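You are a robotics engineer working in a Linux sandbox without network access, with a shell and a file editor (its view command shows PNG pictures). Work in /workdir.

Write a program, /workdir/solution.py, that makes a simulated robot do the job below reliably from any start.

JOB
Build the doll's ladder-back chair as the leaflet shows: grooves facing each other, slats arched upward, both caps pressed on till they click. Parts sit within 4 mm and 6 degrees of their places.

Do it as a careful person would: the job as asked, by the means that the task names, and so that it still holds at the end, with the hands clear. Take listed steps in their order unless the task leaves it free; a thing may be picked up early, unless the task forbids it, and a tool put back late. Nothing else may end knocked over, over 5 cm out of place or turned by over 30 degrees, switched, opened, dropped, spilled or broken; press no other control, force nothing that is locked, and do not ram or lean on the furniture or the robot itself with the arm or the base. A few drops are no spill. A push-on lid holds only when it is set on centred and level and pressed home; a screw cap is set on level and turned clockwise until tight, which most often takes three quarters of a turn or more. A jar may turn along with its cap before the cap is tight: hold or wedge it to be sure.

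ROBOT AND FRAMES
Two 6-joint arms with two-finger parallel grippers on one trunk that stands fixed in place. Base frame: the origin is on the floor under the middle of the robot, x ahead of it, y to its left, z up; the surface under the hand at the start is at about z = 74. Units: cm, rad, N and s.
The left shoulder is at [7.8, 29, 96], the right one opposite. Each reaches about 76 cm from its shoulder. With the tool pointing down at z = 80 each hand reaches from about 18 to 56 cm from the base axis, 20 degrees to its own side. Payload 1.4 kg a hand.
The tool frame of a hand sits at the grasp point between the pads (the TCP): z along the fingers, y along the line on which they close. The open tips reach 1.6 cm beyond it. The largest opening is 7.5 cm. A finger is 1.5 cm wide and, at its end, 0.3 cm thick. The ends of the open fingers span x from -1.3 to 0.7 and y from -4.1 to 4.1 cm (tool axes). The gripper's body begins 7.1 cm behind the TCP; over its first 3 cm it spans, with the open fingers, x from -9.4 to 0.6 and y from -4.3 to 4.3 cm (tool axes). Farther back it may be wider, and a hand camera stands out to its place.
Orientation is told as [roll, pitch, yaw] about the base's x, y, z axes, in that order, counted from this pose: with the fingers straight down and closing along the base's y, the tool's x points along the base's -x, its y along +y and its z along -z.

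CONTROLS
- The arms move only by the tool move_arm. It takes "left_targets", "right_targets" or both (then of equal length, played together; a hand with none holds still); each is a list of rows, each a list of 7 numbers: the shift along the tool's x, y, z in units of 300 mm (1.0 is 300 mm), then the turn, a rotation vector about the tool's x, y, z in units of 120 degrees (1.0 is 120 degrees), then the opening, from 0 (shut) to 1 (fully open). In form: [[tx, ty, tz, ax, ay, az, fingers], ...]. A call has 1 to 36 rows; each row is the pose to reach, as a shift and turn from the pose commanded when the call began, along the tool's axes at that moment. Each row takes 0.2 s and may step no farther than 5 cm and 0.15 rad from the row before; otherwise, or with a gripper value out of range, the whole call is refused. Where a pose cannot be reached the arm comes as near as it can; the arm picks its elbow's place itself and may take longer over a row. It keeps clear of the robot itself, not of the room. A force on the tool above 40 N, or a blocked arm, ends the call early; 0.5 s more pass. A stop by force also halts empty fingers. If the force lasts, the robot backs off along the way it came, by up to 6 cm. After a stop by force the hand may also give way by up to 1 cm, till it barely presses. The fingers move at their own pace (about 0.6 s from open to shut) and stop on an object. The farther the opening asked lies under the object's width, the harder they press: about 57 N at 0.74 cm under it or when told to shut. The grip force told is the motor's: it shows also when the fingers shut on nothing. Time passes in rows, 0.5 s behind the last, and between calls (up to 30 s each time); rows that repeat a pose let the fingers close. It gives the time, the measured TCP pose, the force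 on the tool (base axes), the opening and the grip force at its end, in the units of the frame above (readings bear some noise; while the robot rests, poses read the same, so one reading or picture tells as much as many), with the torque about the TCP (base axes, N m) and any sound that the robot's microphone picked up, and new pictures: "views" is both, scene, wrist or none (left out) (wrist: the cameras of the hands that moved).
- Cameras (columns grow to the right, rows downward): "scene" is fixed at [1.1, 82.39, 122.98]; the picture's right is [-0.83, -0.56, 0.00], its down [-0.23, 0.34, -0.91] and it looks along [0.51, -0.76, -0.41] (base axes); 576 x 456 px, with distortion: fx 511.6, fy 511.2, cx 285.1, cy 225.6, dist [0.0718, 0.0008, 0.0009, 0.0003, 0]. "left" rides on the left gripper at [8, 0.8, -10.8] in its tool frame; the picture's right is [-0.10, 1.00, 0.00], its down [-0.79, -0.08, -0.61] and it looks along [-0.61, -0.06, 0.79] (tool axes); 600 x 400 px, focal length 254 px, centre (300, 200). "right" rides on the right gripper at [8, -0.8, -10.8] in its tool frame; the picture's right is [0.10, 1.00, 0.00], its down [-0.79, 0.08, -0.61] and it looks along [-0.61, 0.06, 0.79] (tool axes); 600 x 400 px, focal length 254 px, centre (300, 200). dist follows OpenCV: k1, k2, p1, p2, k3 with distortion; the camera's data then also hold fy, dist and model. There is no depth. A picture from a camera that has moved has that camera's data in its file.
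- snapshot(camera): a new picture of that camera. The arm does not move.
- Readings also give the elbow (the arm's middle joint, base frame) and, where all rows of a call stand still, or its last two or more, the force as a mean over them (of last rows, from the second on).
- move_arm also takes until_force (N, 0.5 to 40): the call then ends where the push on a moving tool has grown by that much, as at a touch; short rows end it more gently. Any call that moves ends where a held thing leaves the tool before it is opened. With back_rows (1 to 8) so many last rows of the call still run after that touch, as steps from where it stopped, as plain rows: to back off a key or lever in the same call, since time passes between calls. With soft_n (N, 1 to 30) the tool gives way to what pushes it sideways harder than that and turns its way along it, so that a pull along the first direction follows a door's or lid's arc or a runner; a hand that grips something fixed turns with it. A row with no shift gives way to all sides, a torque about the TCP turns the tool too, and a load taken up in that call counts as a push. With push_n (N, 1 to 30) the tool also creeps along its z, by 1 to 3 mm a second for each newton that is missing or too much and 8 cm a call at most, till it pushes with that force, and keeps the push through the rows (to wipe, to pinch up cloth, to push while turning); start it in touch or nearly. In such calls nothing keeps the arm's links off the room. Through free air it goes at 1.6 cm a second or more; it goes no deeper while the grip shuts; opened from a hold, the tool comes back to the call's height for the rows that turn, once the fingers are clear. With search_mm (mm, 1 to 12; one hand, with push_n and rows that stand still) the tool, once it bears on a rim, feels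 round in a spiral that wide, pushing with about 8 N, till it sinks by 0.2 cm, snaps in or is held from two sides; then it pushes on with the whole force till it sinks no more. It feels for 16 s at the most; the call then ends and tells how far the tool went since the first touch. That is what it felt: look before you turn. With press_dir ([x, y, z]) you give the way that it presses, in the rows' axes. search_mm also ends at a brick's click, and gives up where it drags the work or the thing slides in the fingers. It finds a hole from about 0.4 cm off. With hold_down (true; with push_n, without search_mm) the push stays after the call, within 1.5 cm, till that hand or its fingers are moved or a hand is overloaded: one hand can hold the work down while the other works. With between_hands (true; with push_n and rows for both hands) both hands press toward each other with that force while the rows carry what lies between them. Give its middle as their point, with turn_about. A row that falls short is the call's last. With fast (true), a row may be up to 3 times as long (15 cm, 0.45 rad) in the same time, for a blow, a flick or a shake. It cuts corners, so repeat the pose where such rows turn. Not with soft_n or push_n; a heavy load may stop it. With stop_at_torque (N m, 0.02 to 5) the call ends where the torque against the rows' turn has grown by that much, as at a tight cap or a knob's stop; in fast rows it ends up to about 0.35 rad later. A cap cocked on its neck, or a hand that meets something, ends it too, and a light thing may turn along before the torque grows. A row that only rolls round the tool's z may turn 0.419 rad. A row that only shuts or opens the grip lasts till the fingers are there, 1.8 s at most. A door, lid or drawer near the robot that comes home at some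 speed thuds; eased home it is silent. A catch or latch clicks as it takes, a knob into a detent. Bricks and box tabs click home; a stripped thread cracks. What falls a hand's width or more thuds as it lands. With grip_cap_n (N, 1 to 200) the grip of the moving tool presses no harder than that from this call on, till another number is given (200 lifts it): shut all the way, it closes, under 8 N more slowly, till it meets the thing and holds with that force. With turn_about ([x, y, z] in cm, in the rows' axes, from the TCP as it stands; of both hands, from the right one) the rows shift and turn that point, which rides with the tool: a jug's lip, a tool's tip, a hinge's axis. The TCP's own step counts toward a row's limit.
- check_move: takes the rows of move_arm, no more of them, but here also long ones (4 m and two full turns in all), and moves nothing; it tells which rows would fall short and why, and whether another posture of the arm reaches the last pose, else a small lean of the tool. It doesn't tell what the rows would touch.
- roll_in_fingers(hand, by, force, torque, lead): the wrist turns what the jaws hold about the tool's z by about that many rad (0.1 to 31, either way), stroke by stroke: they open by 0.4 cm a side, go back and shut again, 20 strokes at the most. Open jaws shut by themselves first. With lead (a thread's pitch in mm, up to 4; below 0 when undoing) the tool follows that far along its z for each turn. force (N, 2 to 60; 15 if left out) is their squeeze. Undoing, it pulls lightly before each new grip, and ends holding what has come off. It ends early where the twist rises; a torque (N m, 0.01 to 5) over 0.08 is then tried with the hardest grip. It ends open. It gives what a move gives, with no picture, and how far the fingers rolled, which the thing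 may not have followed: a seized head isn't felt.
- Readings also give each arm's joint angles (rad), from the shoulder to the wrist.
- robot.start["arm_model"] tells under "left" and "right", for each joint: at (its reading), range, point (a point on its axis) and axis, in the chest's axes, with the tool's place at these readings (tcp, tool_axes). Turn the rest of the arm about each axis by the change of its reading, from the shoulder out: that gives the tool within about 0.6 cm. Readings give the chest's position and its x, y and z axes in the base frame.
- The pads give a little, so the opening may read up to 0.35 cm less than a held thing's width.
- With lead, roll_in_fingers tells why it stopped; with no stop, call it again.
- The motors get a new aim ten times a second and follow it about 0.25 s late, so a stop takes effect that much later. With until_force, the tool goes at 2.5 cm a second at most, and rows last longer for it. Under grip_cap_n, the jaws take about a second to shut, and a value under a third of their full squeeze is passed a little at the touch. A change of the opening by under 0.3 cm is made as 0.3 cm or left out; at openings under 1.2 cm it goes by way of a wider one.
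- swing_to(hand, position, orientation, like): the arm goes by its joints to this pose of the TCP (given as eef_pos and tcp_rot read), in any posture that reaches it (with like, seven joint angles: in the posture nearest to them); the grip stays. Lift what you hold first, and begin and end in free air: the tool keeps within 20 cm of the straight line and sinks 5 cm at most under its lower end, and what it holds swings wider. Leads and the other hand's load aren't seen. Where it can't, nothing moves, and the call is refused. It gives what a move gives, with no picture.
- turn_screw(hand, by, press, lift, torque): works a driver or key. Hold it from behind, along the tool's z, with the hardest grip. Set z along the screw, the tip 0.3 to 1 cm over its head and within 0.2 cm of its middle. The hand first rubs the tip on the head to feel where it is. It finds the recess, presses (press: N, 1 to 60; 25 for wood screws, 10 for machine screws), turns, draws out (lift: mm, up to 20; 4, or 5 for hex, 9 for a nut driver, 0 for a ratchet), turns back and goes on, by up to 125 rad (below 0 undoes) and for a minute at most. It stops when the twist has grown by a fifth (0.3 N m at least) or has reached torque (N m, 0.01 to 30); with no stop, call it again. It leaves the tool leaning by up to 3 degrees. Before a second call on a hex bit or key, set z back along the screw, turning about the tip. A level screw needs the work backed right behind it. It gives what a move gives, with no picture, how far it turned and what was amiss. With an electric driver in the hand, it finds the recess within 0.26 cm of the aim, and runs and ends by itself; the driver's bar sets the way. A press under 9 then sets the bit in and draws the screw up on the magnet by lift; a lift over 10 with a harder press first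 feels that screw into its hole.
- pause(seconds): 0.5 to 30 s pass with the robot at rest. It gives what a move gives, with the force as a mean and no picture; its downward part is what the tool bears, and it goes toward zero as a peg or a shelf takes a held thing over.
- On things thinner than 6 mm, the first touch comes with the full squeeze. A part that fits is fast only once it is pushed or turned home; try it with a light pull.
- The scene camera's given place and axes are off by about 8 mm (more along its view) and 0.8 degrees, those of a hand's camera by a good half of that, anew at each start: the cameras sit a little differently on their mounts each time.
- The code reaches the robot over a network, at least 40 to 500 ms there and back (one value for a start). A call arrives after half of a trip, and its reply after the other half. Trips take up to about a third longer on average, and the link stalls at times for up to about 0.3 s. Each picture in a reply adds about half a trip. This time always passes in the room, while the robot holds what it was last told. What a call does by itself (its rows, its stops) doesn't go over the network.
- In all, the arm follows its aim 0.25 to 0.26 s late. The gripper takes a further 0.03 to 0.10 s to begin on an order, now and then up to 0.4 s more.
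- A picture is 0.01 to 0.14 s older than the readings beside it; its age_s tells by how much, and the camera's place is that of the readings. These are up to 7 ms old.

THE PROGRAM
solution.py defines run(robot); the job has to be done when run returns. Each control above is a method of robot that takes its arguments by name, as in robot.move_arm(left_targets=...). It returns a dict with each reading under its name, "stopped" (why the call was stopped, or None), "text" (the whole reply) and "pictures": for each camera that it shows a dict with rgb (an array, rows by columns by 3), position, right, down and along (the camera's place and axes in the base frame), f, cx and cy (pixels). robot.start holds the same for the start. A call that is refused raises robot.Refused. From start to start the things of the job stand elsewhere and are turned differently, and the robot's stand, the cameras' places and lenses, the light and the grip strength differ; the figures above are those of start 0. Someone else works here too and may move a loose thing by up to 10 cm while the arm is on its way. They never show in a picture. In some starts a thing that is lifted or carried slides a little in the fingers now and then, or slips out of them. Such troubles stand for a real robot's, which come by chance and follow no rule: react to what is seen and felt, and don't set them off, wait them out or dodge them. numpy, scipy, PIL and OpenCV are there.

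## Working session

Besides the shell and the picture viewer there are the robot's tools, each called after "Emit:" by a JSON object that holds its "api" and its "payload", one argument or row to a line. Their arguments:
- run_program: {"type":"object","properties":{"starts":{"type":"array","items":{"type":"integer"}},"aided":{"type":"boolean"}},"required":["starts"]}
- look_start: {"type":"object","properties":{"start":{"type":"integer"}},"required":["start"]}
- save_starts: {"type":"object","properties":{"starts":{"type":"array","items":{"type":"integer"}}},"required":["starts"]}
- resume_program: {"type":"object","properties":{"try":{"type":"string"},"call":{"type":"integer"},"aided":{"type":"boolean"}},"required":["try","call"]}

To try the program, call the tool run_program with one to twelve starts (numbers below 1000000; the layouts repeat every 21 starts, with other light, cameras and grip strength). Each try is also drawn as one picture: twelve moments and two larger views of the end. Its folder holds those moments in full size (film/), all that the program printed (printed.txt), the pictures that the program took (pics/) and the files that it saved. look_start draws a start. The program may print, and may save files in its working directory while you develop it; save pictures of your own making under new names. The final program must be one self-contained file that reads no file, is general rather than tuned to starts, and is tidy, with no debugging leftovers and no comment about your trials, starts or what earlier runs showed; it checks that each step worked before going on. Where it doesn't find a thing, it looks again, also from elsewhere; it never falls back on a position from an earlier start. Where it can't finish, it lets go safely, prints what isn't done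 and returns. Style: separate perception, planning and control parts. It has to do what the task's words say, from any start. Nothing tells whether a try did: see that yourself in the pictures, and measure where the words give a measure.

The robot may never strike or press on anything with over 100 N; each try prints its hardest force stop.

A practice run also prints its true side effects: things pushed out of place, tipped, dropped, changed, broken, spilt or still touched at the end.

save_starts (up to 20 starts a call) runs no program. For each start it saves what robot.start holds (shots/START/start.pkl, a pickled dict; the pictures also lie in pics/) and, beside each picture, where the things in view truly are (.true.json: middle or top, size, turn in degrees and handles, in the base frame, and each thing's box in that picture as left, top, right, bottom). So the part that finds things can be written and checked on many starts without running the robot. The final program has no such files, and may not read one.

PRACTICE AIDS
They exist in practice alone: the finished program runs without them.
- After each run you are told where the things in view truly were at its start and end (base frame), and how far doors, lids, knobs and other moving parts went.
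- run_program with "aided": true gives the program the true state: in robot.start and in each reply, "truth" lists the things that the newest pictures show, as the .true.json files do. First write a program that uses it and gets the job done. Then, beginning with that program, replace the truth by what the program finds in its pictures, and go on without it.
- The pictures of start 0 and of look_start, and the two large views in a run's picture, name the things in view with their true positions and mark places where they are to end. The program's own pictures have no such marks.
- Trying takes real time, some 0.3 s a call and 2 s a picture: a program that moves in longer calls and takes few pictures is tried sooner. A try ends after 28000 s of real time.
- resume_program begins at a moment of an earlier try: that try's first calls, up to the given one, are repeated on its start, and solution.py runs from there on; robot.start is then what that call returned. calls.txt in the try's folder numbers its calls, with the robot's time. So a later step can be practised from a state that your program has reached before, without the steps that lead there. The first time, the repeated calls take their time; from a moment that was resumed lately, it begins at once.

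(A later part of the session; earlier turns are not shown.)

```bash
cd /workdir && cp -r src bak/src_020 && wc -l src/*.py && cat src/p3b_planner.py
```

```text
   137 src/p0_geometry.py
   237 src/p1_models.py
   422 src/p2_perception.py
   300 src/p2b_scene.py
    66 src/p3a_kin.py
   419 src/p3b_planner.py
   168 src/p4_control.py
   304 src/p5_handling.py
   293 src/p6_job.py
  2346 total


# The tool's pose in the part's frame, the width held, the opening beforehand, how much it is disliked,
# and how far the shutting fingers lean the part over.
Grasp = namedtuple('Grasp', 'T width opening cost lean', defaults=[np.eye(4)])


def tips_at(point, yaw, pitch):
    """The tool's pose with the lowest corner of the fingertips at the height of a point, and centred over it."""
    return tool_pose(np.add(point, 0.6 * abs(np.sin(np.radians(pitch))) * Z), yaw, pitch) @ shift(z=-1.6)


def grasps_for(kind):
    """The grasps from above, by which a part is put in and pressed home."""
    if kind == 'frame':
        rims = [((m * 4.43, -0.7), 90, 1.15) for m in (-1, 1)] + [((0, -3.97), 0, 0.8), ((0, 3.26), 0, 2.22)]
        return [Grasp(tips_at((*spot, RECESS_Z + 0.06), yaw + flip, pitch), width, width + 2.2, abs(pitch - 14) / 20)
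                for spot, yaw, width in rims for flip in (0, 180) for pitch in (8, 20, 32)]
    if kind == 'post':
        return [Grasp(tool_pose(height * Z, yaw, pitch), 1.5, 4.2, abs(pitch - 34) / 12 + 4 * (yaw != 180))
                for yaw in (0, 90, 180, 270) for pitch, height in ((25, 11.0), (34, 10.2), (42, 10.2), (50, 10.2))]
    if kind == 'slat':
        return [Grasp(way @ tips_at((0.5, 0, 1.8), 0, pitch), 0.4, 2.6, pitch / 20 + abs(lean) / 2, turn(X, lean))
                for way in EITHER_WAY for pitch in (15, 22, 29, 36, 43) for lean in (0, -6, 6, -12, 12)]
    if kind == 'cap':
        return [Grasp(tool_pose(BALL_Z * Z, yaw, pitch) @ shift(x=0.15, z=-0.6), 1.85, 4.0, abs(pitch - 25) / 20)
                for yaw in range(0, 360, 20) for pitch in (5, 15, 25, 35, 45)]
    return [Grasp(way @ tips_at((0, 0, 1.05), 0, pitch), 5.5, 7.5, abs(pitch - 10) / 20)
            for way in EITHER_WAY for pitch in (-20, -10, 0, 10, 20, 30)]


def side_grasps_for(kind):
    """The grasps by which a part that lies on its side is taken up."""
    if kind == 'cap':
        return [Grasp(tool_pose(BALL_Z * Z, yaw, pitch) @ shift(x=0.15, z=-out), 1.85, 4.0, cost + abs(pitch) / 30)
                for yaw in range(0, 360, 20) for pitch in (-105, -90, -75, -60, -45, 70, 80, 90, 100, 115)
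                for out, cost in ((1.0, 2), (1.35, 20))]
    if kind == 'post':
        spots = [roll @ shift(z=height) @ turn(Y, 90) @ way for roll in turned(90) for height in (3.2, 5) for way in EITHER_WAY]
        width, depth, most_lean = 1.5, 0.55, 15
    elif kind == 'slat':
        flank = shift(1.9, 0, slat_band(1.9).mean()) @ turn(Y, 28)
        spots = [way @ flank @ turn(X, face) for way in EITHER_WAY for face in (-90, 90)]
        width, depth, most_lean = 1.1, 0.2, 8
    else:
        return []
    return [Grasp(spot @ tips_at(-depth * Z, 0, pitch), width, width + 1.8, abs(pitch) / 15 + abs(lean) / 4,
                  spot @ turn(X, lean) @ inverse(spot))
            for spot in spots for pitch in (-15, 0, 15, 27, 37, 45) for lean in (0, -most_lean, most_lean)]


def all_grasps_for(kind):
    return grasps_for(kind) + side_grasps_for(kind)


def final_grasps_for(kind):
    """The grasps by which a part can be brought to its place."""
    return all_grasps_for(kind) if kind == 'cap' else grasps_for(kind)


def held_from_above(part):
    return tilt(part.T) > 120


def pokes_at(point):
    """The ways of setting the shut fingertips on a point of a part."""
    return [Grasp(tips_at(point, yaw, pitch), 0.0, 0.0, pitch / 30) for yaw in (0, 90, 180, 270) for pitch in (10, 25, 40)]


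def hooks_at(point):
    """The ways of setting the rear fingertip of an open hand on a point of the seat, leaning away from the chair's back."""
    return [Grasp(shift(*point) @ turn(X, lean) @ shift(y=-3.75) @ way @ tips_at((0, 0, 0), 0, pitch), 7.2, 7.5,
                  abs(lean - 20) / 4 + abs(pitch - 15) / 20)
            for lean in (15, 18, 21, 24) for way in EITHER_WAY for pitch in (0, 15, 30)]


class Mating:
    """A point of a held part and the opening in the chair that it has to enter.

    `attitude` is the part's turn relative to the frame; `mouth` is a point of the part `host`.
    """

    def __init__(self, part, tip, attitude, host, mouth):
        self.part, self.tip, self.attitude = part, np.array(tip, float), attitude
        self.host, self.mouth = host, mouth

    @property
    def opening(self):
        """The opening's pose, level and turned as the chair is."""
        return shift(*apply(self.host.world, self.mouth)) @ turn(Z, heading(self.host.lineage[-1].world[:3, 0]))

    @property
    def offset(self):
        return apply(inverse(self.opening) @ self.part.world, self.tip)

    def tool(self, x=0.0, y=0.0, z=0.0):
        """The pose of the tool that gives the tip this offset from the opening."""
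        return self.opening @ shift(x, y, z) @ self.attitude @ shift(*-self.tip) @ inverse(self.part.T)


class Planner:
    """Chooses places, grasps, viewpoints and paths that are in reach and clear of things."""

    ROOM_TO_WORK, ROOM_TO_PASS = 1.0, 2.6
    BEST_SITE = np.array([37.0, 1.0, TABLE_Z])
    FOREARM = np.array([4.5] * 11 + [2.8])       # its radius at each of the points that `limbs` gives
    TRUNK = corners([9], range(-12, 13, 4), range(80, 130, 4))
    PLATFORM = np.vstack([corners([x], np.arange(-42, 43, 1.5), [z]) for x, z in ((16, 80), (16, 83.3), (13, 83.3), (10, 83.3))])

    def __init__(self, start, scene):
        self.scene = scene
        self.arms = {side: Kinematics(start, side) for side in SIDES}
        self.whim = 0.0         # how much chance goes into the choice of a grasp, so that a failing one isn't tried for ever

    def as_read(self, side, tcp):
        """What the readings will say when the tool truly is at a pose."""
        hand = self.scene.hands[side]
        return tcp @ hand.read.seen_from(hand.tcp)

    def slack(self, side, tcp):
        arm = self.arms[side]
        return arm.slack(arm.joints(self.as_read(side, tcp))) - 0.05

    def limbs(self, side, tcp):
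        """Points on the middle lines of an arm's column, its upper arm, and its forearm with the wrist's motor."""
        arm = self.arms[side]
        frames = arm.frames(arm.joints(tcp))
        base, shoulder, elbow, hinge, wrist = (F[:3, 3] for F in frames[:5])
        return (np.linspace(base - 13 * Z, base, 5), np.linspace(shoulder, elbow, 8),
                np.vstack([np.linspace(elbow, hinge, 8), np.linspace(hinge, wrist, 3), apply(frames[4], 6.5 * X)]))

    def obstacles(self, side, with_other_hand=True, without=None, rises=(0,)):
        """Points on all that a hand could run into, and the extra berth that each one gets.

        The other hand counts at each of the heights `rises` over where it is.
        """
        other = self.scene.hands[other_side(side)]
        groups = [(self.TRUNK, 0.0), (self.PLATFORM, 2.2)]
        groups += [(apply(thing.world, thing.shape.skin), 0.0) for thing in self.scene.known()
                   if without not in thing.lineage and (not thing.held or (with_other_hand and other.tcp in thing.lineage))]
        for rise in rises if with_other_hand else ():
            berth = 0.5 if rise else 2.0
            column, upper_arm, forearm = self.limbs(other_side(side), raised(other.tcp.world, rise))
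            groups += [(apply(raised(node.world, rise), node.shape.skin), berth) for node in other.fingers + [other.palm]]
            groups += [(np.vstack([column, upper_arm]), 4 + berth), (forearm, self.FOREARM - 0.3 + berth)]
        return np.vstack([points for points, _ in groups]), np.concatenate([np.full(len(p), berth) for p, berth in groups])

    def clearance(self, side, tcp, obstacles, width=None, loaded=False):
        """The room round a hand at a pose. Fingers and their load need 1 cm less, which is credited to them."""
        hand, (points, berths) = self.scene.hands[side], obstacles
        width = hand.width if width is None else width
        bodies = [(tcp, hand.palm.shape, 0.0)]
        bodies += [(tcp @ shift(y=m * width / 2), finger.shape, 1.0) for m, finger in zip((-1, 1), hand.fingers)]
        if loaded:
            bodies += [(tcp @ thing.seen_from(hand.tcp), thing.shape, 1.0) for thing in self.scene.family(hand.tcp)]
        (column, upper_arm, forearm), eye = self.limbs(side, tcp), [(tcp @ hand.mount)[:3, 3]]
        room = min(*(cdist(forearm, points) - berths).min(1) - self.FOREARM, cdist(eye, column).min() - 9, cdist(eye, upper_arm).min() - 7.3)
        for T, shape, credit in bodies:
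            vertices, local = apply(T, shape.vertices), apply(inverse(T), points)
            room = min(room, credit + (vertices[:, 2] - self.scene.ground(vertices)).min())
            near = np.linalg.norm(local - shape.centre, axis=1) < shape.radius + berths + 4
            if near.any():
                room = min(room, credit + (shape.distance(local[near]) - berths[near]).min())
        return min(room, 4.0)

    def _through(self, side, stops):
        """Closely spaced poses along straight lines in joint space."""
        arm, poses = self.arms[side], []
        error = inverse(self.as_read(side, np.eye(4)))
        joints = [arm.joints(self.as_read(side, stop)) for stop in stops]
        joints[1:-1] = [arm.within_range(q) for q in joints[1:-1]]
        for a, b in zip(joints, joints[1:]):
            distance, angle = gap(arm.tcp(a), arm.tcp(b))
            count = int(np.ceil(max(distance / 2.2, angle / 5.5, np.abs(b - a).max() / 0.12)))
            poses += [arm.tcp(q) @ error for q in np.linspace(a, b, count + 1)[1:]]
        return poses or [stops[-1]]

    def path(self, side, goal, width=None):
        """Poses that take a hand and its load to a goal, over or round what is in the way; None if there are none."""
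        hand, obstacles = self.scene.hands[side], self.obstacles(side)
        start, width = hand.tcp.world, max(hand.width, width or 0.0)
        ends = [(T[:3, 3], self.clearance(side, T, obstacles, width, True)) for T in (start, goal)]

        def shortfall(T):
            needed = min([self.ROOM_TO_PASS] + [room - 0.4 + 0.1 * np.linalg.norm(T[:3, 3] - at) for at, room in ends])
            return needed - self.clearance(side, T, obstacles, width, True)

        def way_out(T, level, back):
            """Stops that lead straight up to a level and, past the first, toward the shoulder too."""
            inward, height = unit(np.r_[self.arms[side].base[:2] - T[:2, 3], 0]), max(0.0, level - T[2, 3])
            return [T] + [shift(*step) @ T for step in np.linspace(min(height, 3) * Z, height * Z + back * inward, 2 + int(height / 7))]

        low, high = sorted([start[2, 3], goal[2, 3]])
        routes = [[start, goal]] + [way_out(start, level, back) + way_out(goal, level, back)[::-1]
                                    for level in [low, low + 4, low + 9, *np.arange(high, 117, 4)] for back in (0, 7, 14)]
        routes.sort(key=lambda stops: sum(gap(a, b)[0] for a, b in zip(stops, stops[1:])))
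        best, least = None, 1.0
        for stops in routes:
            poses, worst = self._through(side, stops), 0.0
            for T in poses:
                worst = max(worst, shortfall(T))
                if worst >= least:
                    break
            else:
                best, least = poses, worst
                if worst == 0:
                    break
        return best

    def first_room(self, side, poses, width):
        """The number of the first of some poses at which the fingers can go to a width without touching anything."""
        obstacles, widths = self.obstacles(side), np.linspace(self.scene.hands[side].width, width, 3)
        return next((k for k, T in enumerate(poses) if all(self.clearance(side, T, obstacles, w) > 2.5 for w in widths)), len(poses) - 1)

    def lookout(self, side, number=0):
        """Poses high over a hand's own side from which it overlooks the table; the first is its resting place."""
        x, y, z, yaw, pitch = [(28, 26, 104, -6, 13), (30, 38, 102, 14, 0), (30, 17, 103, 5, 0), (37, 22, 103, 15, 26)][number]
        m = 1 if side == 'left' else -1
        return tool_pose((x, m * y, z), m * yaw, pitch)

    def _out_of_view(self, side, tcp, points):
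        """Which points the camera of a shut hand misses from a pose: those beside its picture or behind the hand."""
        hand, local = self.scene.hands[side], apply(inverse(tcp), points)
        x, y, depth = apply(inverse(hand.mount), local).T
        behind = [node.shape.hides(hand.mount[:3, 3], local, 0.3) for node in hand.fingers + [hand.palm]]
        return np.any(behind + [abs(x) > 1.1 * depth, abs(y) > 0.72 * depth], 0)

    def viewpoint(self, side, points, elevation, across=None):
        """A pose from which a shut hand's camera sees the points and the chair, as square to the heading `across` as may be."""
        hand, target = self.scene.hands[side], np.mean(points, 0)
        obstacles, outward = self.obstacles(side, rises=(-5, 0, 3)), self.arms[side].outward(target)
        blockers = [node for node in self.scene.blockers() if node.parent is not hand.tcp]
        seat = apply(self.scene.frame.world, corners((-5, 0, 5), (-4, 4), [SEAT_Z]))
        bearing, dip, distance, aside, above = corners(outward + np.arange(-75, 76, 12.5), elevation + np.array([-12, 0, 12]),
                                                       range(17, 33, 3), range(-40, 41, 20), range(-22, 27, 12)).T
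        eyes = target - distance[:, None] * tool_poses(bearing, 90 - dip, 0 * dip)[:, :3, 2]
        tcps = tool_poses(bearing + aside, 52 + above - dip, 0 * dip) @ shift(*-hand.mount[:3, 3])
        tcps[:, :3, 3] += eyes
        costs = distance + abs(dip - elevation) / 5 + abs(bearing + aside - outward) / 25 + cdist(eyes, [hand.camera.position])[:, 0] / 20
        costs += 0 if across is None else 14 * abs(np.cos(np.radians(bearing - across)))
        costs[self.slack(side, tcps) < 0.05] = np.inf
        best, least = self.lookout(side), np.inf
        for k in np.argsort(costs):
            if costs[k] < least:
                missed = hidden(eyes[k], points, blockers) | self._out_of_view(side, tcps[k], points)
                cost = costs[k] + 30 * missed.mean() + 10 * self._out_of_view(side, tcps[k], seat).mean()
                if cost < least and self.clearance(side, tcps[k], obstacles, 0.0) > 3.0:
                    best, least = tcps[k], cost
        if across is not None: eye = (best @ hand.mount)[:3, 3]; DBG('view', side, float(least), 'far %.0f off %.0f seat %.1f' % (np.linalg.norm(eye - target), wrap(2 * (heading(target - eye) - across - 90)) / 2, 1 - self._out_of_view(side, best, seat).mean()))  #DEV
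        return best

    def site(self, part):
        """The best free place for the chair that leaves a hand room to take a part."""
        frame, spots = self.scene.frame, corners(np.arange(32, 51), np.arange(-14, 15), [TABLE_Z])
        costs = np.linalg.norm(spots - self.BEST_SITE, axis=1) + np.maximum(0, -spots[:, 1]) / 2
        for thing in self.scene.known():
            if frame not in thing.lineage and not thing.held:
                costs += 30 * np.maximum(0, 8.5 - thing.shape.distance(apply(inverse(thing.world), spots + 0.5 * Z)))
        stances = [self.stance(spot) for spot in spots[np.argsort(costs)[:300]]]
        chair = np.vstack([apply(thing.seen_from(frame), thing.shape.skin) for thing in self.scene.family(frame)])
        holds = [] if part.held or frame in part.lineage else self.picks(part, all_grasps_for(part.kind), without=frame)
        holds = holds[::1 + len(holds) // 12]
        return next((stance for stance in stances for _, side, grasp in holds
                     if self.pick_cost(side, part.world, grasp, (apply(stance, chair), np.full(len(chair), 1.8))) < np.inf), stances[0])

    def stance(self, spot):
        """The chair's pose at a spot: turned so that each arm can set in a post and watch the other at it."""
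        return shift(*spot[:2], TABLE_Z) @ turn(Z, self.arms['left'].outward(spot) - 28)

    def strain(self, side, tcp, leeway=0.0):
        """Grows as poses near the joints' ends, lie far out or lean out of the arm's plane; infinite out of reach."""
        arm, slack = self.arms[side], np.minimum(self.slack(side, tcp), self.slack(side, raised(tcp, 5))) + leeway
        out = np.linalg.norm(tcp[..., :2, 3] - arm.base[:2], axis=-1)
        return np.where(slack > 0, 0.2 / (abs(slack) + 0.05), np.inf) + out / 15 + abs(arm.joints(tcp)[..., 4])

    def pick_cost(self, side, lies, grasp, obstacles):
        """How awkward it is to come down on a part where it lies and take it so; infinite if it can't be done."""
        tcp, rooms = lies @ grasp.lean @ grasp.T, []
        strain = self.strain(side, tcp) if tcp[2, 2] < -0.5 else np.inf
        for height in (0.3, 2.5, 5, 8) if strain < np.inf else ():
            rooms.append(self.clearance(side, raised(tcp, height), obstacles, grasp.opening))
            if rooms[-1] < self.ROOM_TO_WORK + 0.1 * (height - 0.3):
                return np.inf
        return grasp.cost + strain + sum(max(0, 2.2 - room) for room in rooms[1:]) + 3 * abs(tcp[2, 1])

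    def picks(self, part, grasps, without=None):
        """The cost, hand and grasp of each way in which an empty hand can take a part, the easiest first."""
        options = []
        for side, hand in self.scene.hands.items():
            if not self.scene.family(hand.tcp):
                obstacles, whims = self.obstacles(side, False, without), self.whim * self.scene.random.random(len(grasps))
                options += [(self.pick_cost(side, part.world, grasp, obstacles) + whim, side, grasp) for grasp, whim in zip(grasps, whims)]
        return sorted((option for option in options if option[0] < np.inf), key=lambda option: option[0])

    def best_place(self, side, grasp, places, leeway=0.0):
        """The cost and number of the place to which a hand most easily brings what it holds so."""
        obstacles, tcps = self.obstacles(side, False), np.reshape(places, (-1, 4, 4)) @ grasp.T
        strains = self.strain(side, tcps, leeway / 10)
        for k in np.argsort(strains):
            if strains[k] < np.inf and self.clearance(side, tcps[k], obstacles, grasp.width + 0.8) > self.ROOM_TO_WORK - leeway:
                return 2 * strains[k], k
        return np.inf, None

    def useful(self, side, grasps, places):
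        """Those of the grasps with which a hand gets to one of the places, each at the cost of that."""
        return [grasp._replace(cost=cost) for grasp in grasps if (cost := self.best_place(side, grasp, places)[0]) < np.inf]

    def transfer(self, part, grasps, places):
        """The best hand and grasp to take a part to one of the places; None if there is none."""
        best, least = None, np.inf
        for cost, side, grasp in self.picks(part, grasps):
            cost += self.best_place(side, grasp, places)[0] if cost + 4 < least else np.inf
            if cost < least:
                best, least = (side, grasp), cost
        return best

    def _room_between(self, giver, held, grasp):
        """The room between two hands on one part."""
        giving, taking = self.scene.hands[giver], self.scene.hands[other_side(giver)]
        points = np.vstack([finger.shape.skin + m * held.width / 2 * Y for m, finger in zip((-1, 1), giving.fingers)] + [giving.palm.shape.skin])
        points = apply(inverse(grasp.T) @ held.T, points)
        rooms = [finger.shape.distance(points - m * width / 2 * Y).min()
                 for m, finger in zip((-1, 1), taking.fingers) for width in (grasp.width, grasp.opening)]
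        return min(rooms + [taking.palm.shape.distance(points).min() - 1])

    def _taking_poses(self, side, count=20000):
        """Many poses between the arms in which a hand could take a part over, and how awkward each is."""
        draws = self.scene.random.uniform((30, -25, 86, -20, 0, -100), (55, 25, 112, 110, 85, 100), (count, 6))
        poses = tool_poses(draws[:, 3] * (1 if side == 'right' else -1), draws[:, 4], draws[:, 5])
        poses[:, :3, 3] = draws[:, :3]
        over_chair = np.maximum(0, 16 - np.linalg.norm(draws[:, :2] - self.scene.frame.position[:2], axis=1))
        costs = self.strain(side, poses) + self.strain(side, poses @ shift(z=-5)) + draws[:, 2] / 8 + over_chair / 4
        return poses[costs < np.inf], costs[costs < np.inf]

    def meetings(self, giver, held, grasps):
        """Yields the giver's pose and the taker's grasp for each way of handing over a part held so, the easiest first."""
        taker, options = other_side(giver), []
        grasps = [grasp for grasp in grasps if gap(grasp.lean, np.eye(4))[1] < 1 and self._room_between(giver, held, grasp) > 0.45]
        if not grasps:
            return
        (takings, strains), obstacles = self._taking_poses(taker), self.obstacles(giver, False)
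        for grasp in grasps:
            givings = takings @ (inverse(grasp.T) @ held.T)
            costs = np.where(givings[:, 2, 2] < 0.2, self.strain(giver, givings) + strains + grasp.cost, np.inf)
            best = [k for k in np.argsort(costs)[:150] if costs[k] < np.inf]
            options.append((costs.min(), givings[best], takings[best], grasp))
        for _, givings, takings, grasp in sorted(options, key=lambda option: option[0]):
            for giving, taking in zip(givings, takings):
                ends = ((giver, giving), (taker, taking), (taker, taking @ shift(z=-5)))
                if all(self.clearance(side, tcp, obstacles, grasp.opening, True) > 3.5 for side, tcp in ends) \
                        and cdist(self.limbs(giver, giving)[2], self.limbs(taker, taking)[2]).min() > 14:
                    yield giving, grasp
                    break

    def relay(self, part, holds, places):
        """Of some holds (hand and grasp), the first from which the fewest hand-overs lead to one of the places.

        Gives that hold and the first meeting, or None. Only posts and slats have room for two hands.
        """
        if part.kind not in ('post', 'slat'):
            return None
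        useful = {side: self.useful(side, grasps_for(part.kind), places) for side in SIDES}

        def last_meeting(side, held):
            return next(self.meetings(side, held, useful[other_side(side)]), None)

        for hold in holds:
            if meeting := last_meeting(*hold):
                return hold, meeting
        for hold in holds:
            for meeting in self.meetings(*hold, all_grasps_for(part.kind)):
                if last_meeting(other_side(hold[0]), meeting[1]):
                    return hold, meeting
        return None

    def first_hold(self, part, places):
        """The hand and grasp by which to pick up a part that is to go to one of the places; None if there is none."""
        choice = self.transfer(part, final_grasps_for(part.kind), places)
        if choice or self.scene.fitted([part]):
            return choice
        holds = [(side, grasp) for _, side, grasp in self.picks(part, all_grasps_for(part.kind))[:20]]
        plan = self.relay(part, holds, places)
        return plan[0] if plan else next(iter(holds), None)

    def resting_place(self, side, part, places):
        """A pose on a free bit of the table for the part in a hand, best one from which it can later go straight to one of the places."""
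        arm, obstacles, options = self.arms[side], self.obstacles(side, False), []
        spots = corners(np.arange(34, 50), np.arange(-45, 46), [TABLE_Z])
        heights = self.scene.ground(spots[:, None] + circle(part.shape.radius + 1, 0, 12))
        spots[:, 2] = heights.max(1)
        room = cdist(spots[:, :2], obstacles[0][obstacles[0][:, 2] > TABLE_Z + BOARD_TOP + 0.1, :2]).min(1) - part.shape.radius
        spot = spots[np.argmin(abs(np.linalg.norm((spots - arm.base)[:, :2], axis=1) - 33) / 4 + 20 * np.ptp(heights, 1) - np.minimum(room, 10))]
        later = self.useful(side, final_grasps_for(part.kind), places)
        for number, attitude in enumerate([part.world] + [tool_pose((0, 0, 0), 0, pitch) @ part.T for pitch in (15, -20, -38)]):
            for place in turned(20, attitude):
                place = shift(*spot - np.r_[apply(place, part.shape.centre)[:2], apply(place, part.shape.vertices)[:, 2].min()]) @ place
                tcp = place @ inverse(part.T)
                ease = min([30] + [self.pick_cost(side, place, grasp, obstacles) for grasp in later if (place @ grasp.T)[2, 2] < -0.8])
                tight = max(0, 2 - self.clearance(side, raised(tcp, 1.5), obstacles, loaded=True))
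                height = apply(place, part.shape.centre)[2] - spot[2]
                options.append((self.strain(side, tcp) + ease + 30 * (min(number, 1) + tight) + 15 * height, place))
        return min(options, key=lambda option: option[0])[1]

    def shove(self, part, grasps, goal):
        """The hand, grasp and turn that bring a part to a goal's spot, turned as far toward the goal as one grasp can."""
        wanted, options = heading((goal @ inverse(part.world))[:3, 0]), []
        for cost, side, grasp in self.picks(part, grasps):
            obstacles = self.obstacles(side, False, part)
            for whole in (wanted, wanted - np.copysign(360, wanted)):
                for angle in np.linspace(whole, 0, 2 + int(abs(whole) / 15)):
                    way = [slide(part.world, goal[:3, 3], angle, share) @ grasp.T for share in (1, 0.8, 0.6, 0.4, 0.2)]
                    if all(self.strain(side, tcp) < np.inf for tcp in way) \
                            and self.clearance(side, raised(way[0], 1), obstacles, grasp.opening) > 0.9:
                        left_over = abs(whole - angle)
                        options.append((cost + 5 * (left_over > 0) + left_over / 20, side, grasp, angle))
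                        break
        if not options:
            raise Trouble(f'no hand can take the {part.kind} as it lies')
        return min(options, key=lambda option: option[0])[1:]
```

```bash
cd /workdir && cat src/p5_handling.py
```

```text
class Handler:
    """What the two arms can do together: look for things, take them, pass them on and put them in."""

    def __init__(self, robot):
        self.scene = Scene(robot.start)
        self.planner = Planner(robot.start, self.scene)
        self.arms = {side: Arm(robot, side, self.planner) for side in SIDES}
        self.frame = self.scene.frame

    def other(self, arm):
        return self.arms[other_side(arm.side)]

    # ---- Looking

    def look(self, arms=None, things=None):
        """Takes pictures and updates the scene. Returns the things that are not where they were thought to be."""
        for arm in arms or self.arms.values():
            if arm.side not in self.scene.views:
                arm.snapshot()
        astray = self.scene.track(things or self.scene.known())
        if astray: DBG('astray', [t.kind for t in astray], *self.scene.report)  #DEV
        return astray

    def observe(self, arm, touched=0.0):
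        """Looks at the part in a hand and at the chair with both cameras; a touch may have shifted them."""
        scene = self.scene
        scene.loosen(self.frame, touched * spread(0, 0, 0.04, 0.6, 0.6))
        scene.loosen(arm.hand.tcp, touched * loose(0.1, 0.5))
        for thing in [self.frame, arm.load] + scene.fitted(scene.posts):
            scene.jolt(thing, touched)
        return self.look(things=scene.family(self.frame) + [arm.load]) & {self.frame, arm.load}

    def verify(self, arm, touched=0.0):
        for thing in self.observe(arm, touched):
            raise Trouble(f'the {thing.kind} is not where it was')

    def gauge(self, arm):
        arm.snapshot()
        self.scene.gauge(arm.load)

    def search(self, wanted, goals, least):
        """Takes each hand to a goal and looks from there for the wanted things. Tells whether all are known then."""
        scene = self.scene
        for arm in self.arms.values():
            self.reach(arm, goals(arm), 0.0)
        for thing in self.look() & set(wanted + scene.boards):
            if not thing.held:
                scene.forget(thing)
        for thing in wanted:
            if not thing.known and thing.parent is None and (scene.boards[0].known or thing is scene.boards[0]):
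                demand = min(least, scene.SURE_MATCH) if thing.kind in ('board', 'frame') else least
                found = scene.find(thing, 14, scene.CLEAR_MATCH) or scene.find(thing, np.inf, demand)
                DBG('find', thing.kind, found, thing.centre, heading(thing.world[:3, 0]), tilt(thing.world))
        return all(thing.known for thing in wanted)

    def survey(self, wanted):
        """Looks over the table, from more places and with less demand if need be, till the wanted things are found."""
        planner = self.planner

        def close_by(arm):
            missed = next(thing for thing in wanted if not thing.known)
            if arm.load or not self.frame.known or missed.centre[2] < TABLE_Z:
                return planner.lookout(arm.side)
            goal = planner.viewpoint(arm.side, np.r_[missed.centre[:2], TABLE_Z + 1.5] + circle(4, 0, 6), 55)
            return raised(goal, max(0, TABLE_Z + 9 + missed.shape.radius - goal[2, 3]))

        lookouts = [lambda arm, number=number: planner.lookout(arm.side, number) for number in range(4)]
        for least, goals in itertools.product((0.57, 0.48), lookouts[:1] + [close_by] + lookouts[1:]):
            if self.search(wanted, goals, least):
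                return

    def watch(self, worker, points, elevation):
        """Brings the idle hand's camera to where it sees the points from the side."""
        arm = self.other(worker)
        across = heading(np.mean(points, 0) - worker.hand.camera.position)
        arm.travel(self.planner.viewpoint(arm.side, points, elevation, across), 0.0)

    # ---- Taking and putting down

    def cramped(self, arm):
        return self.planner.clearance(arm.side, arm.tcp, self.planner.obstacles(arm.side, False), loaded=True) < 3.0

    def lift_clear(self, arm):
        for _ in range(4):
            if self.cramped(arm):
                arm.glide(raised(arm.tcp, 4), 1.0)

    def rest(self, arm, lookout=0):
        goal = self.planner.lookout(arm.side, lookout)
        if gap(arm.tcp, goal)[0] > 4:
            arm.travel(goal)

    def reach(self, arm, goal, opening=None):
        """Takes a hand to a goal; the other one steps back first if it is in the way."""
        planner = self.planner
        for lookout in (0, 1):
            rooms = [planner.clearance(arm.side, T, planner.obstacles(arm.side, both), opening, True)
                     for T in (goal, between(arm.tcp, goal, 0.5)) for both in (True, False)]
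            if all(shared >= min(alone, planner.ROOM_TO_PASS) for shared, alone in (rooms[:2], rooms[2:])):
                if way := planner.path(arm.side, goal, opening):
                    return arm.follow(way, opening)
            self.rest(self.other(arm), lookout)
        return arm.travel(goal, opening)

    def approach(self, arm, part, grasp, lengthwise=False):
        """Steers a hand by sight to just short of a grasp, from above or along its fingers.

        Tells whether it got there; it doesn't where the part is found to lie so that a new plan is needed.
        """
        scene, T = self.scene, grasp.lean @ grasp.T
        up = -(part.world @ T)[:3, 2] if lengthwise else Z

        def short_by(distance):
            return shift(*distance * up) @ part.world @ T

        rise = 4.5 if lengthwise else part.vertices[:, 2].max() + 3.2 - short_by(0)[2, 3]
        if part.held:
            arm.travel(short_by(rise + 1), grasp.opening)
        else:
            self.reach(arm, short_by(rise + 1), grasp.opening)
            scene.jolt(part.lineage[-1])
        arm.settle(short_by(rise), up=up)
        for attempt in range(5):
            if part in self.look([arm]) or (attempt == 0 and scene.lies_otherwise(part)):
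                if part.held or not scene.find(part, 12, scene.SURE_MATCH + 0.04):
                    scene.distrust(part)
                    raise Trouble(f'the {part.kind} is not where it was')
                DBG('found otherwise', part.kind, part.centre, tilt(part.world))
                return False
            miss = np.abs(to_twist(inverse(short_by(0.4)) @ arm.tcp)[:3])
            DBG('approach', part.kind, tw(inverse(short_by(0.4)) @ arm.tcp), *scene.report)
            if self.planner.slack(arm.side, short_by(0)) < -0.05 or (arm.aside(short_by(0), up) > 2.5 and not lengthwise):
                DBG('replan', float(self.planner.slack(arm.side, short_by(0))), float(arm.aside(short_by(0), up)))
                return False
            if (miss < (0.22, 0.12, 0.22)).all():
                break
            arm.settle(short_by(0.4), 0.7, up)
        return miss.max() < 0.9

    def pick(self, arm, part, grasp, lift=0.0):
        """Takes a part from where it rests, or out of the other hand. It is left there if a new plan is needed."""
        scene = self.scene
        if not self.approach(arm, part, grasp, part.held):
            if part.held:
                raise Trouble(f'the {arm.side} hand does not get at the {part.kind}')
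            self.lift_clear(arm)
            return
        goal = part.world @ grasp.lean @ grasp.T
        tip = apply(goal, 1.6 * Z)
        arm.glide(raised(goal, -0.25 * (tip[2] < scene.ground(tip) + 0.25)), 0.2)
        off = to_twist(inverse(goal) @ arm.tcp) * (1, 0, 1, 0, 1, 0)
        if not arm.grip(grasp.width):
            scene.distrust(part)
            raise Trouble(f'the fingers did not close on the {part.kind}')
        scene.hold(part, arm.hand, inverse(grasp.T @ from_twist(off)))
        if lift:
            arm.glide(raised(arm.tcp, lift + 1.3))

    def change_hold(self, giver, targets):
        """Passes a part to the other hand, or lays it down handily, as a step toward a hold that gets it to one of the targets."""
        part, taker = giver.load, self.other(giver)
        self.gauge(giver)
        plan = self.planner.relay(part, [(giver.side, giver.hold)], targets)
        if plan is None:
            self.lay_down(giver, targets)
            return
        meeting, grasp = plan[1]
        DBG('hand over', giver.side, meeting[:3, 3], self.planner.arms[giver.side].joints(meeting), tw(grasp.T))
        self.rest(taker)
        self.reach(giver, meeting)
        self.gauge(giver)
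        taker.travel(part.world @ grasp.T @ shift(z=-5.5), grasp.opening)
        try:
            self.pick(taker, part, grasp)
            giver.open(giver.hand.width + 1.0)
        finally:
            idle = giver if taker.load else taker
            idle.glide(idle.tcp @ shift(z=-5), 1.0)
        self.rest(giver)

    def place_chair(self, part):
        """Sets the chair where both arms can work on it, and out of the way of a part that is wanted."""
        scene, planner = self.scene, self.planner
        farthest, most_askew = (7, 20) if scene.fitted(scene.posts) else (4, 12)
        for _ in range(6):
            stands = self.frame.world
            askew = gap(stands, planner.stance(stands[:3, 3]))[1] > most_askew
            near = np.linalg.norm(stands[:3, 3] - planner.BEST_SITE) < farthest
            if near and not askew and (part.held or scene.fitted([part]) or planner.picks(part, all_grasps_for(part.kind))):
                return
            goal = planner.site(part)
            if gap(stands, goal)[0] < 1.5 and not askew:
                return
            self.shove(self.frame, grasps_for('frame'), goal)
        raise Trouble('the chair does not come to stand where it should')

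    def take(self, part, places, lift):
        """Gets a part into a hand that can bring it to one of some places on the chair. Gives that arm and the place's number."""
        planner = self.planner
        for _ in range(7):
            self.place_chair(part)
            targets = [self.frame.world @ place for place in places]
            arm = next((arm for arm in self.arms.values() if arm.load is part), None)
            if arm:
                number = planner.best_place(arm.side, arm.hold, targets, 0.5)[1]
                if number is not None and (held_from_above(part) or part.kind == 'cap'):
                    return arm, number
                self.change_hold(arm, targets)
            elif choice := planner.first_hold(part, targets):
                DBG(part.kind, choice[0], tw(choice[1].T), tilt(choice[1].lean))
                self.pick(self.arms[choice[0]], part, choice[1], 0 if self.scene.fitted([part]) else lift)
            else:
                self.scene.distrust(part)
                raise Trouble(f'no hand can take the {part.kind} as it lies')
        raise Trouble(f'no hand gets a good hold of the {part.kind}')

    def let_go(self, arm, parent, T, doubt, room=2.0):
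        part = arm.load
        self.scene.put(part, parent, T, doubt)
        arm.open(min(arm.hand.width + room, arm.WIDEST))

    def set_down(self, arm, place):
        """Lowers the thing in a hand to a place just under it, lets go and looks whether it stays there."""
        thing, goal = arm.load, place @ inverse(arm.load.T)
        arm.settle(raised(goal, 0.8))
        arm.glide(raised(goal, -0.1), 0.25)
        self.let_go(arm, None, level_with(place, thing.world), spread())
        self.scene.jolt(thing, 1.5)
        arm.glide(raised(arm.tcp, 4), 1.0)
        if thing in self.look([arm]):
            raise Trouble(f'the {thing.kind} is not where it was put')

    def shove(self, thing, grasps, goal):
        """Carries a thing low over the table to a goal's spot, and turns it toward the goal."""
        side, grasp, angle = self.planner.shove(thing, grasps, goal)
        DBG('shove', side, grasp.T[:3, 3], angle, goal[:2, 3])
        arm, rest = self.arms[side], thing.world
        self.pick(arm, thing, grasp, 1.0)
        if not thing.held:
            return
        self.rest(self.other(arm))
        count = int(max(gap(rest, goal)[0] / 1.2, abs(angle) / 5)) + 2
        way = [slide(level_with(rest, thing.world), goal[:3, 3], angle, share) for share in np.linspace(0, 1, count)]
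        arm.follow([raised(T, 1.8) @ inverse(thing.T) for T in way])
        self.set_down(arm, way[-1])

    def lay_down(self, arm, targets=()):
        """Leaves the part in a hand on a free bit of the table."""
        place = self.planner.resting_place(arm.side, arm.load, targets)
        DBG('lay down', arm.side, place[:3, 3])
        self.reach(arm, raised(place @ arm.hold.T, 3))
        self.set_down(arm, place)

    # ---- Putting in

    def offer(self, arm, mating, elevation):
        """Carries a part to above its opening, high enough even if it slides in the fingers, and sets the other hand to watch."""
        self.rest(self.other(arm))
        for height in (2.5 + self.scene.overhang(mating.part), 3.5):
            self.gauge(arm)
            self.reach(arm, mating.tool(z=height))
        self.watch(arm, apply(mating.opening, corners((-0.5, 0.5), (-0.5, 0.5), (0.1, 1.5))), elevation)
        arm.settle(mating.tool(z=2.4))
        self.scene.jolt(mating.part, 3)
        self.scene.jolt(self.frame)
        self.look()
        DBG('offer', mating.offset, tw(mating.part.T), *self.scene.report)
        self.verify(arm)
        arm.settle(mating.tool(z=1.0), 0.6)
        self.verify(arm, 0.3)
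        DBG('offer', mating.offset, *self.scene.report)

    def engage(self, arm, matings, wiggle=0.0, leeway=0.45):
        """Lowers a part till each of its points in turn has entered its opening, and tries anew where one lands on a rim.

        It feels about by `wiggle` on the way down; a point that is more than `leeway` off has gone past its opening.
        """
        stood, aside = self.frame.world, np.zeros(2)
        for attempt in range(16):
            arm.settle(matings[0].tool(z=0.45), 0.35)
            self.verify(arm, 1.0 if attempt else 0.3)
            DBG('hover', matings[0].offset, tw(inverse(matings[0].tool()) @ arm.tcp)[3:], min(self.scene.report, key=lambda r: r[3:]))
            if gap(stood, self.frame.world)[0] > 2 or tilt(self.frame.world) > 4:
                raise Trouble('the chair has shifted')
            if np.abs(matings[0].offset[:2]).max() > 0.22:
                continue
            for mating, depth in zip(matings, (0.5 + 0.6 * wiggle, 0.7)):
                heights = np.arange(0.3, -depth, -0.035 if wiggle else -0.2)
                sway = aside + wiggle * np.sin(np.outer(np.arange(len(heights)), (1.1, 1.45)) + self.scene.random.uniform(0, 2 * np.pi, 2))
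                arm.follow([mating.tool(x, y, z) for (x, y), z in zip(sway, heights)] + [mating.tool(*aside, -depth)])
                self.verify(arm, 1.0)
                if wiggle and mating.offset[2] > -0.2 and np.abs(mating.offset[:2]).max() < 0.08:
                    DBG('shallow', mating.offset, arm.force)
                    arm.press(mating.opening[:3, 3], mating.tool(z=-depth), 2)
                    self.verify(arm, 1.0)
                DBG('DOWN', mating.offset, arm.force, min(self.scene.report, key=lambda r: r[3:]))
                if mating.offset[2] > -0.2 or np.abs(mating.offset[:2]).max() > leeway:
                    aside = np.clip(aside - 0.6 * mating.offset[:2], -wiggle, wiggle)
                    break
            else:
                return
        raise Trouble(f'the {arm.load.kind} does not go in')
```

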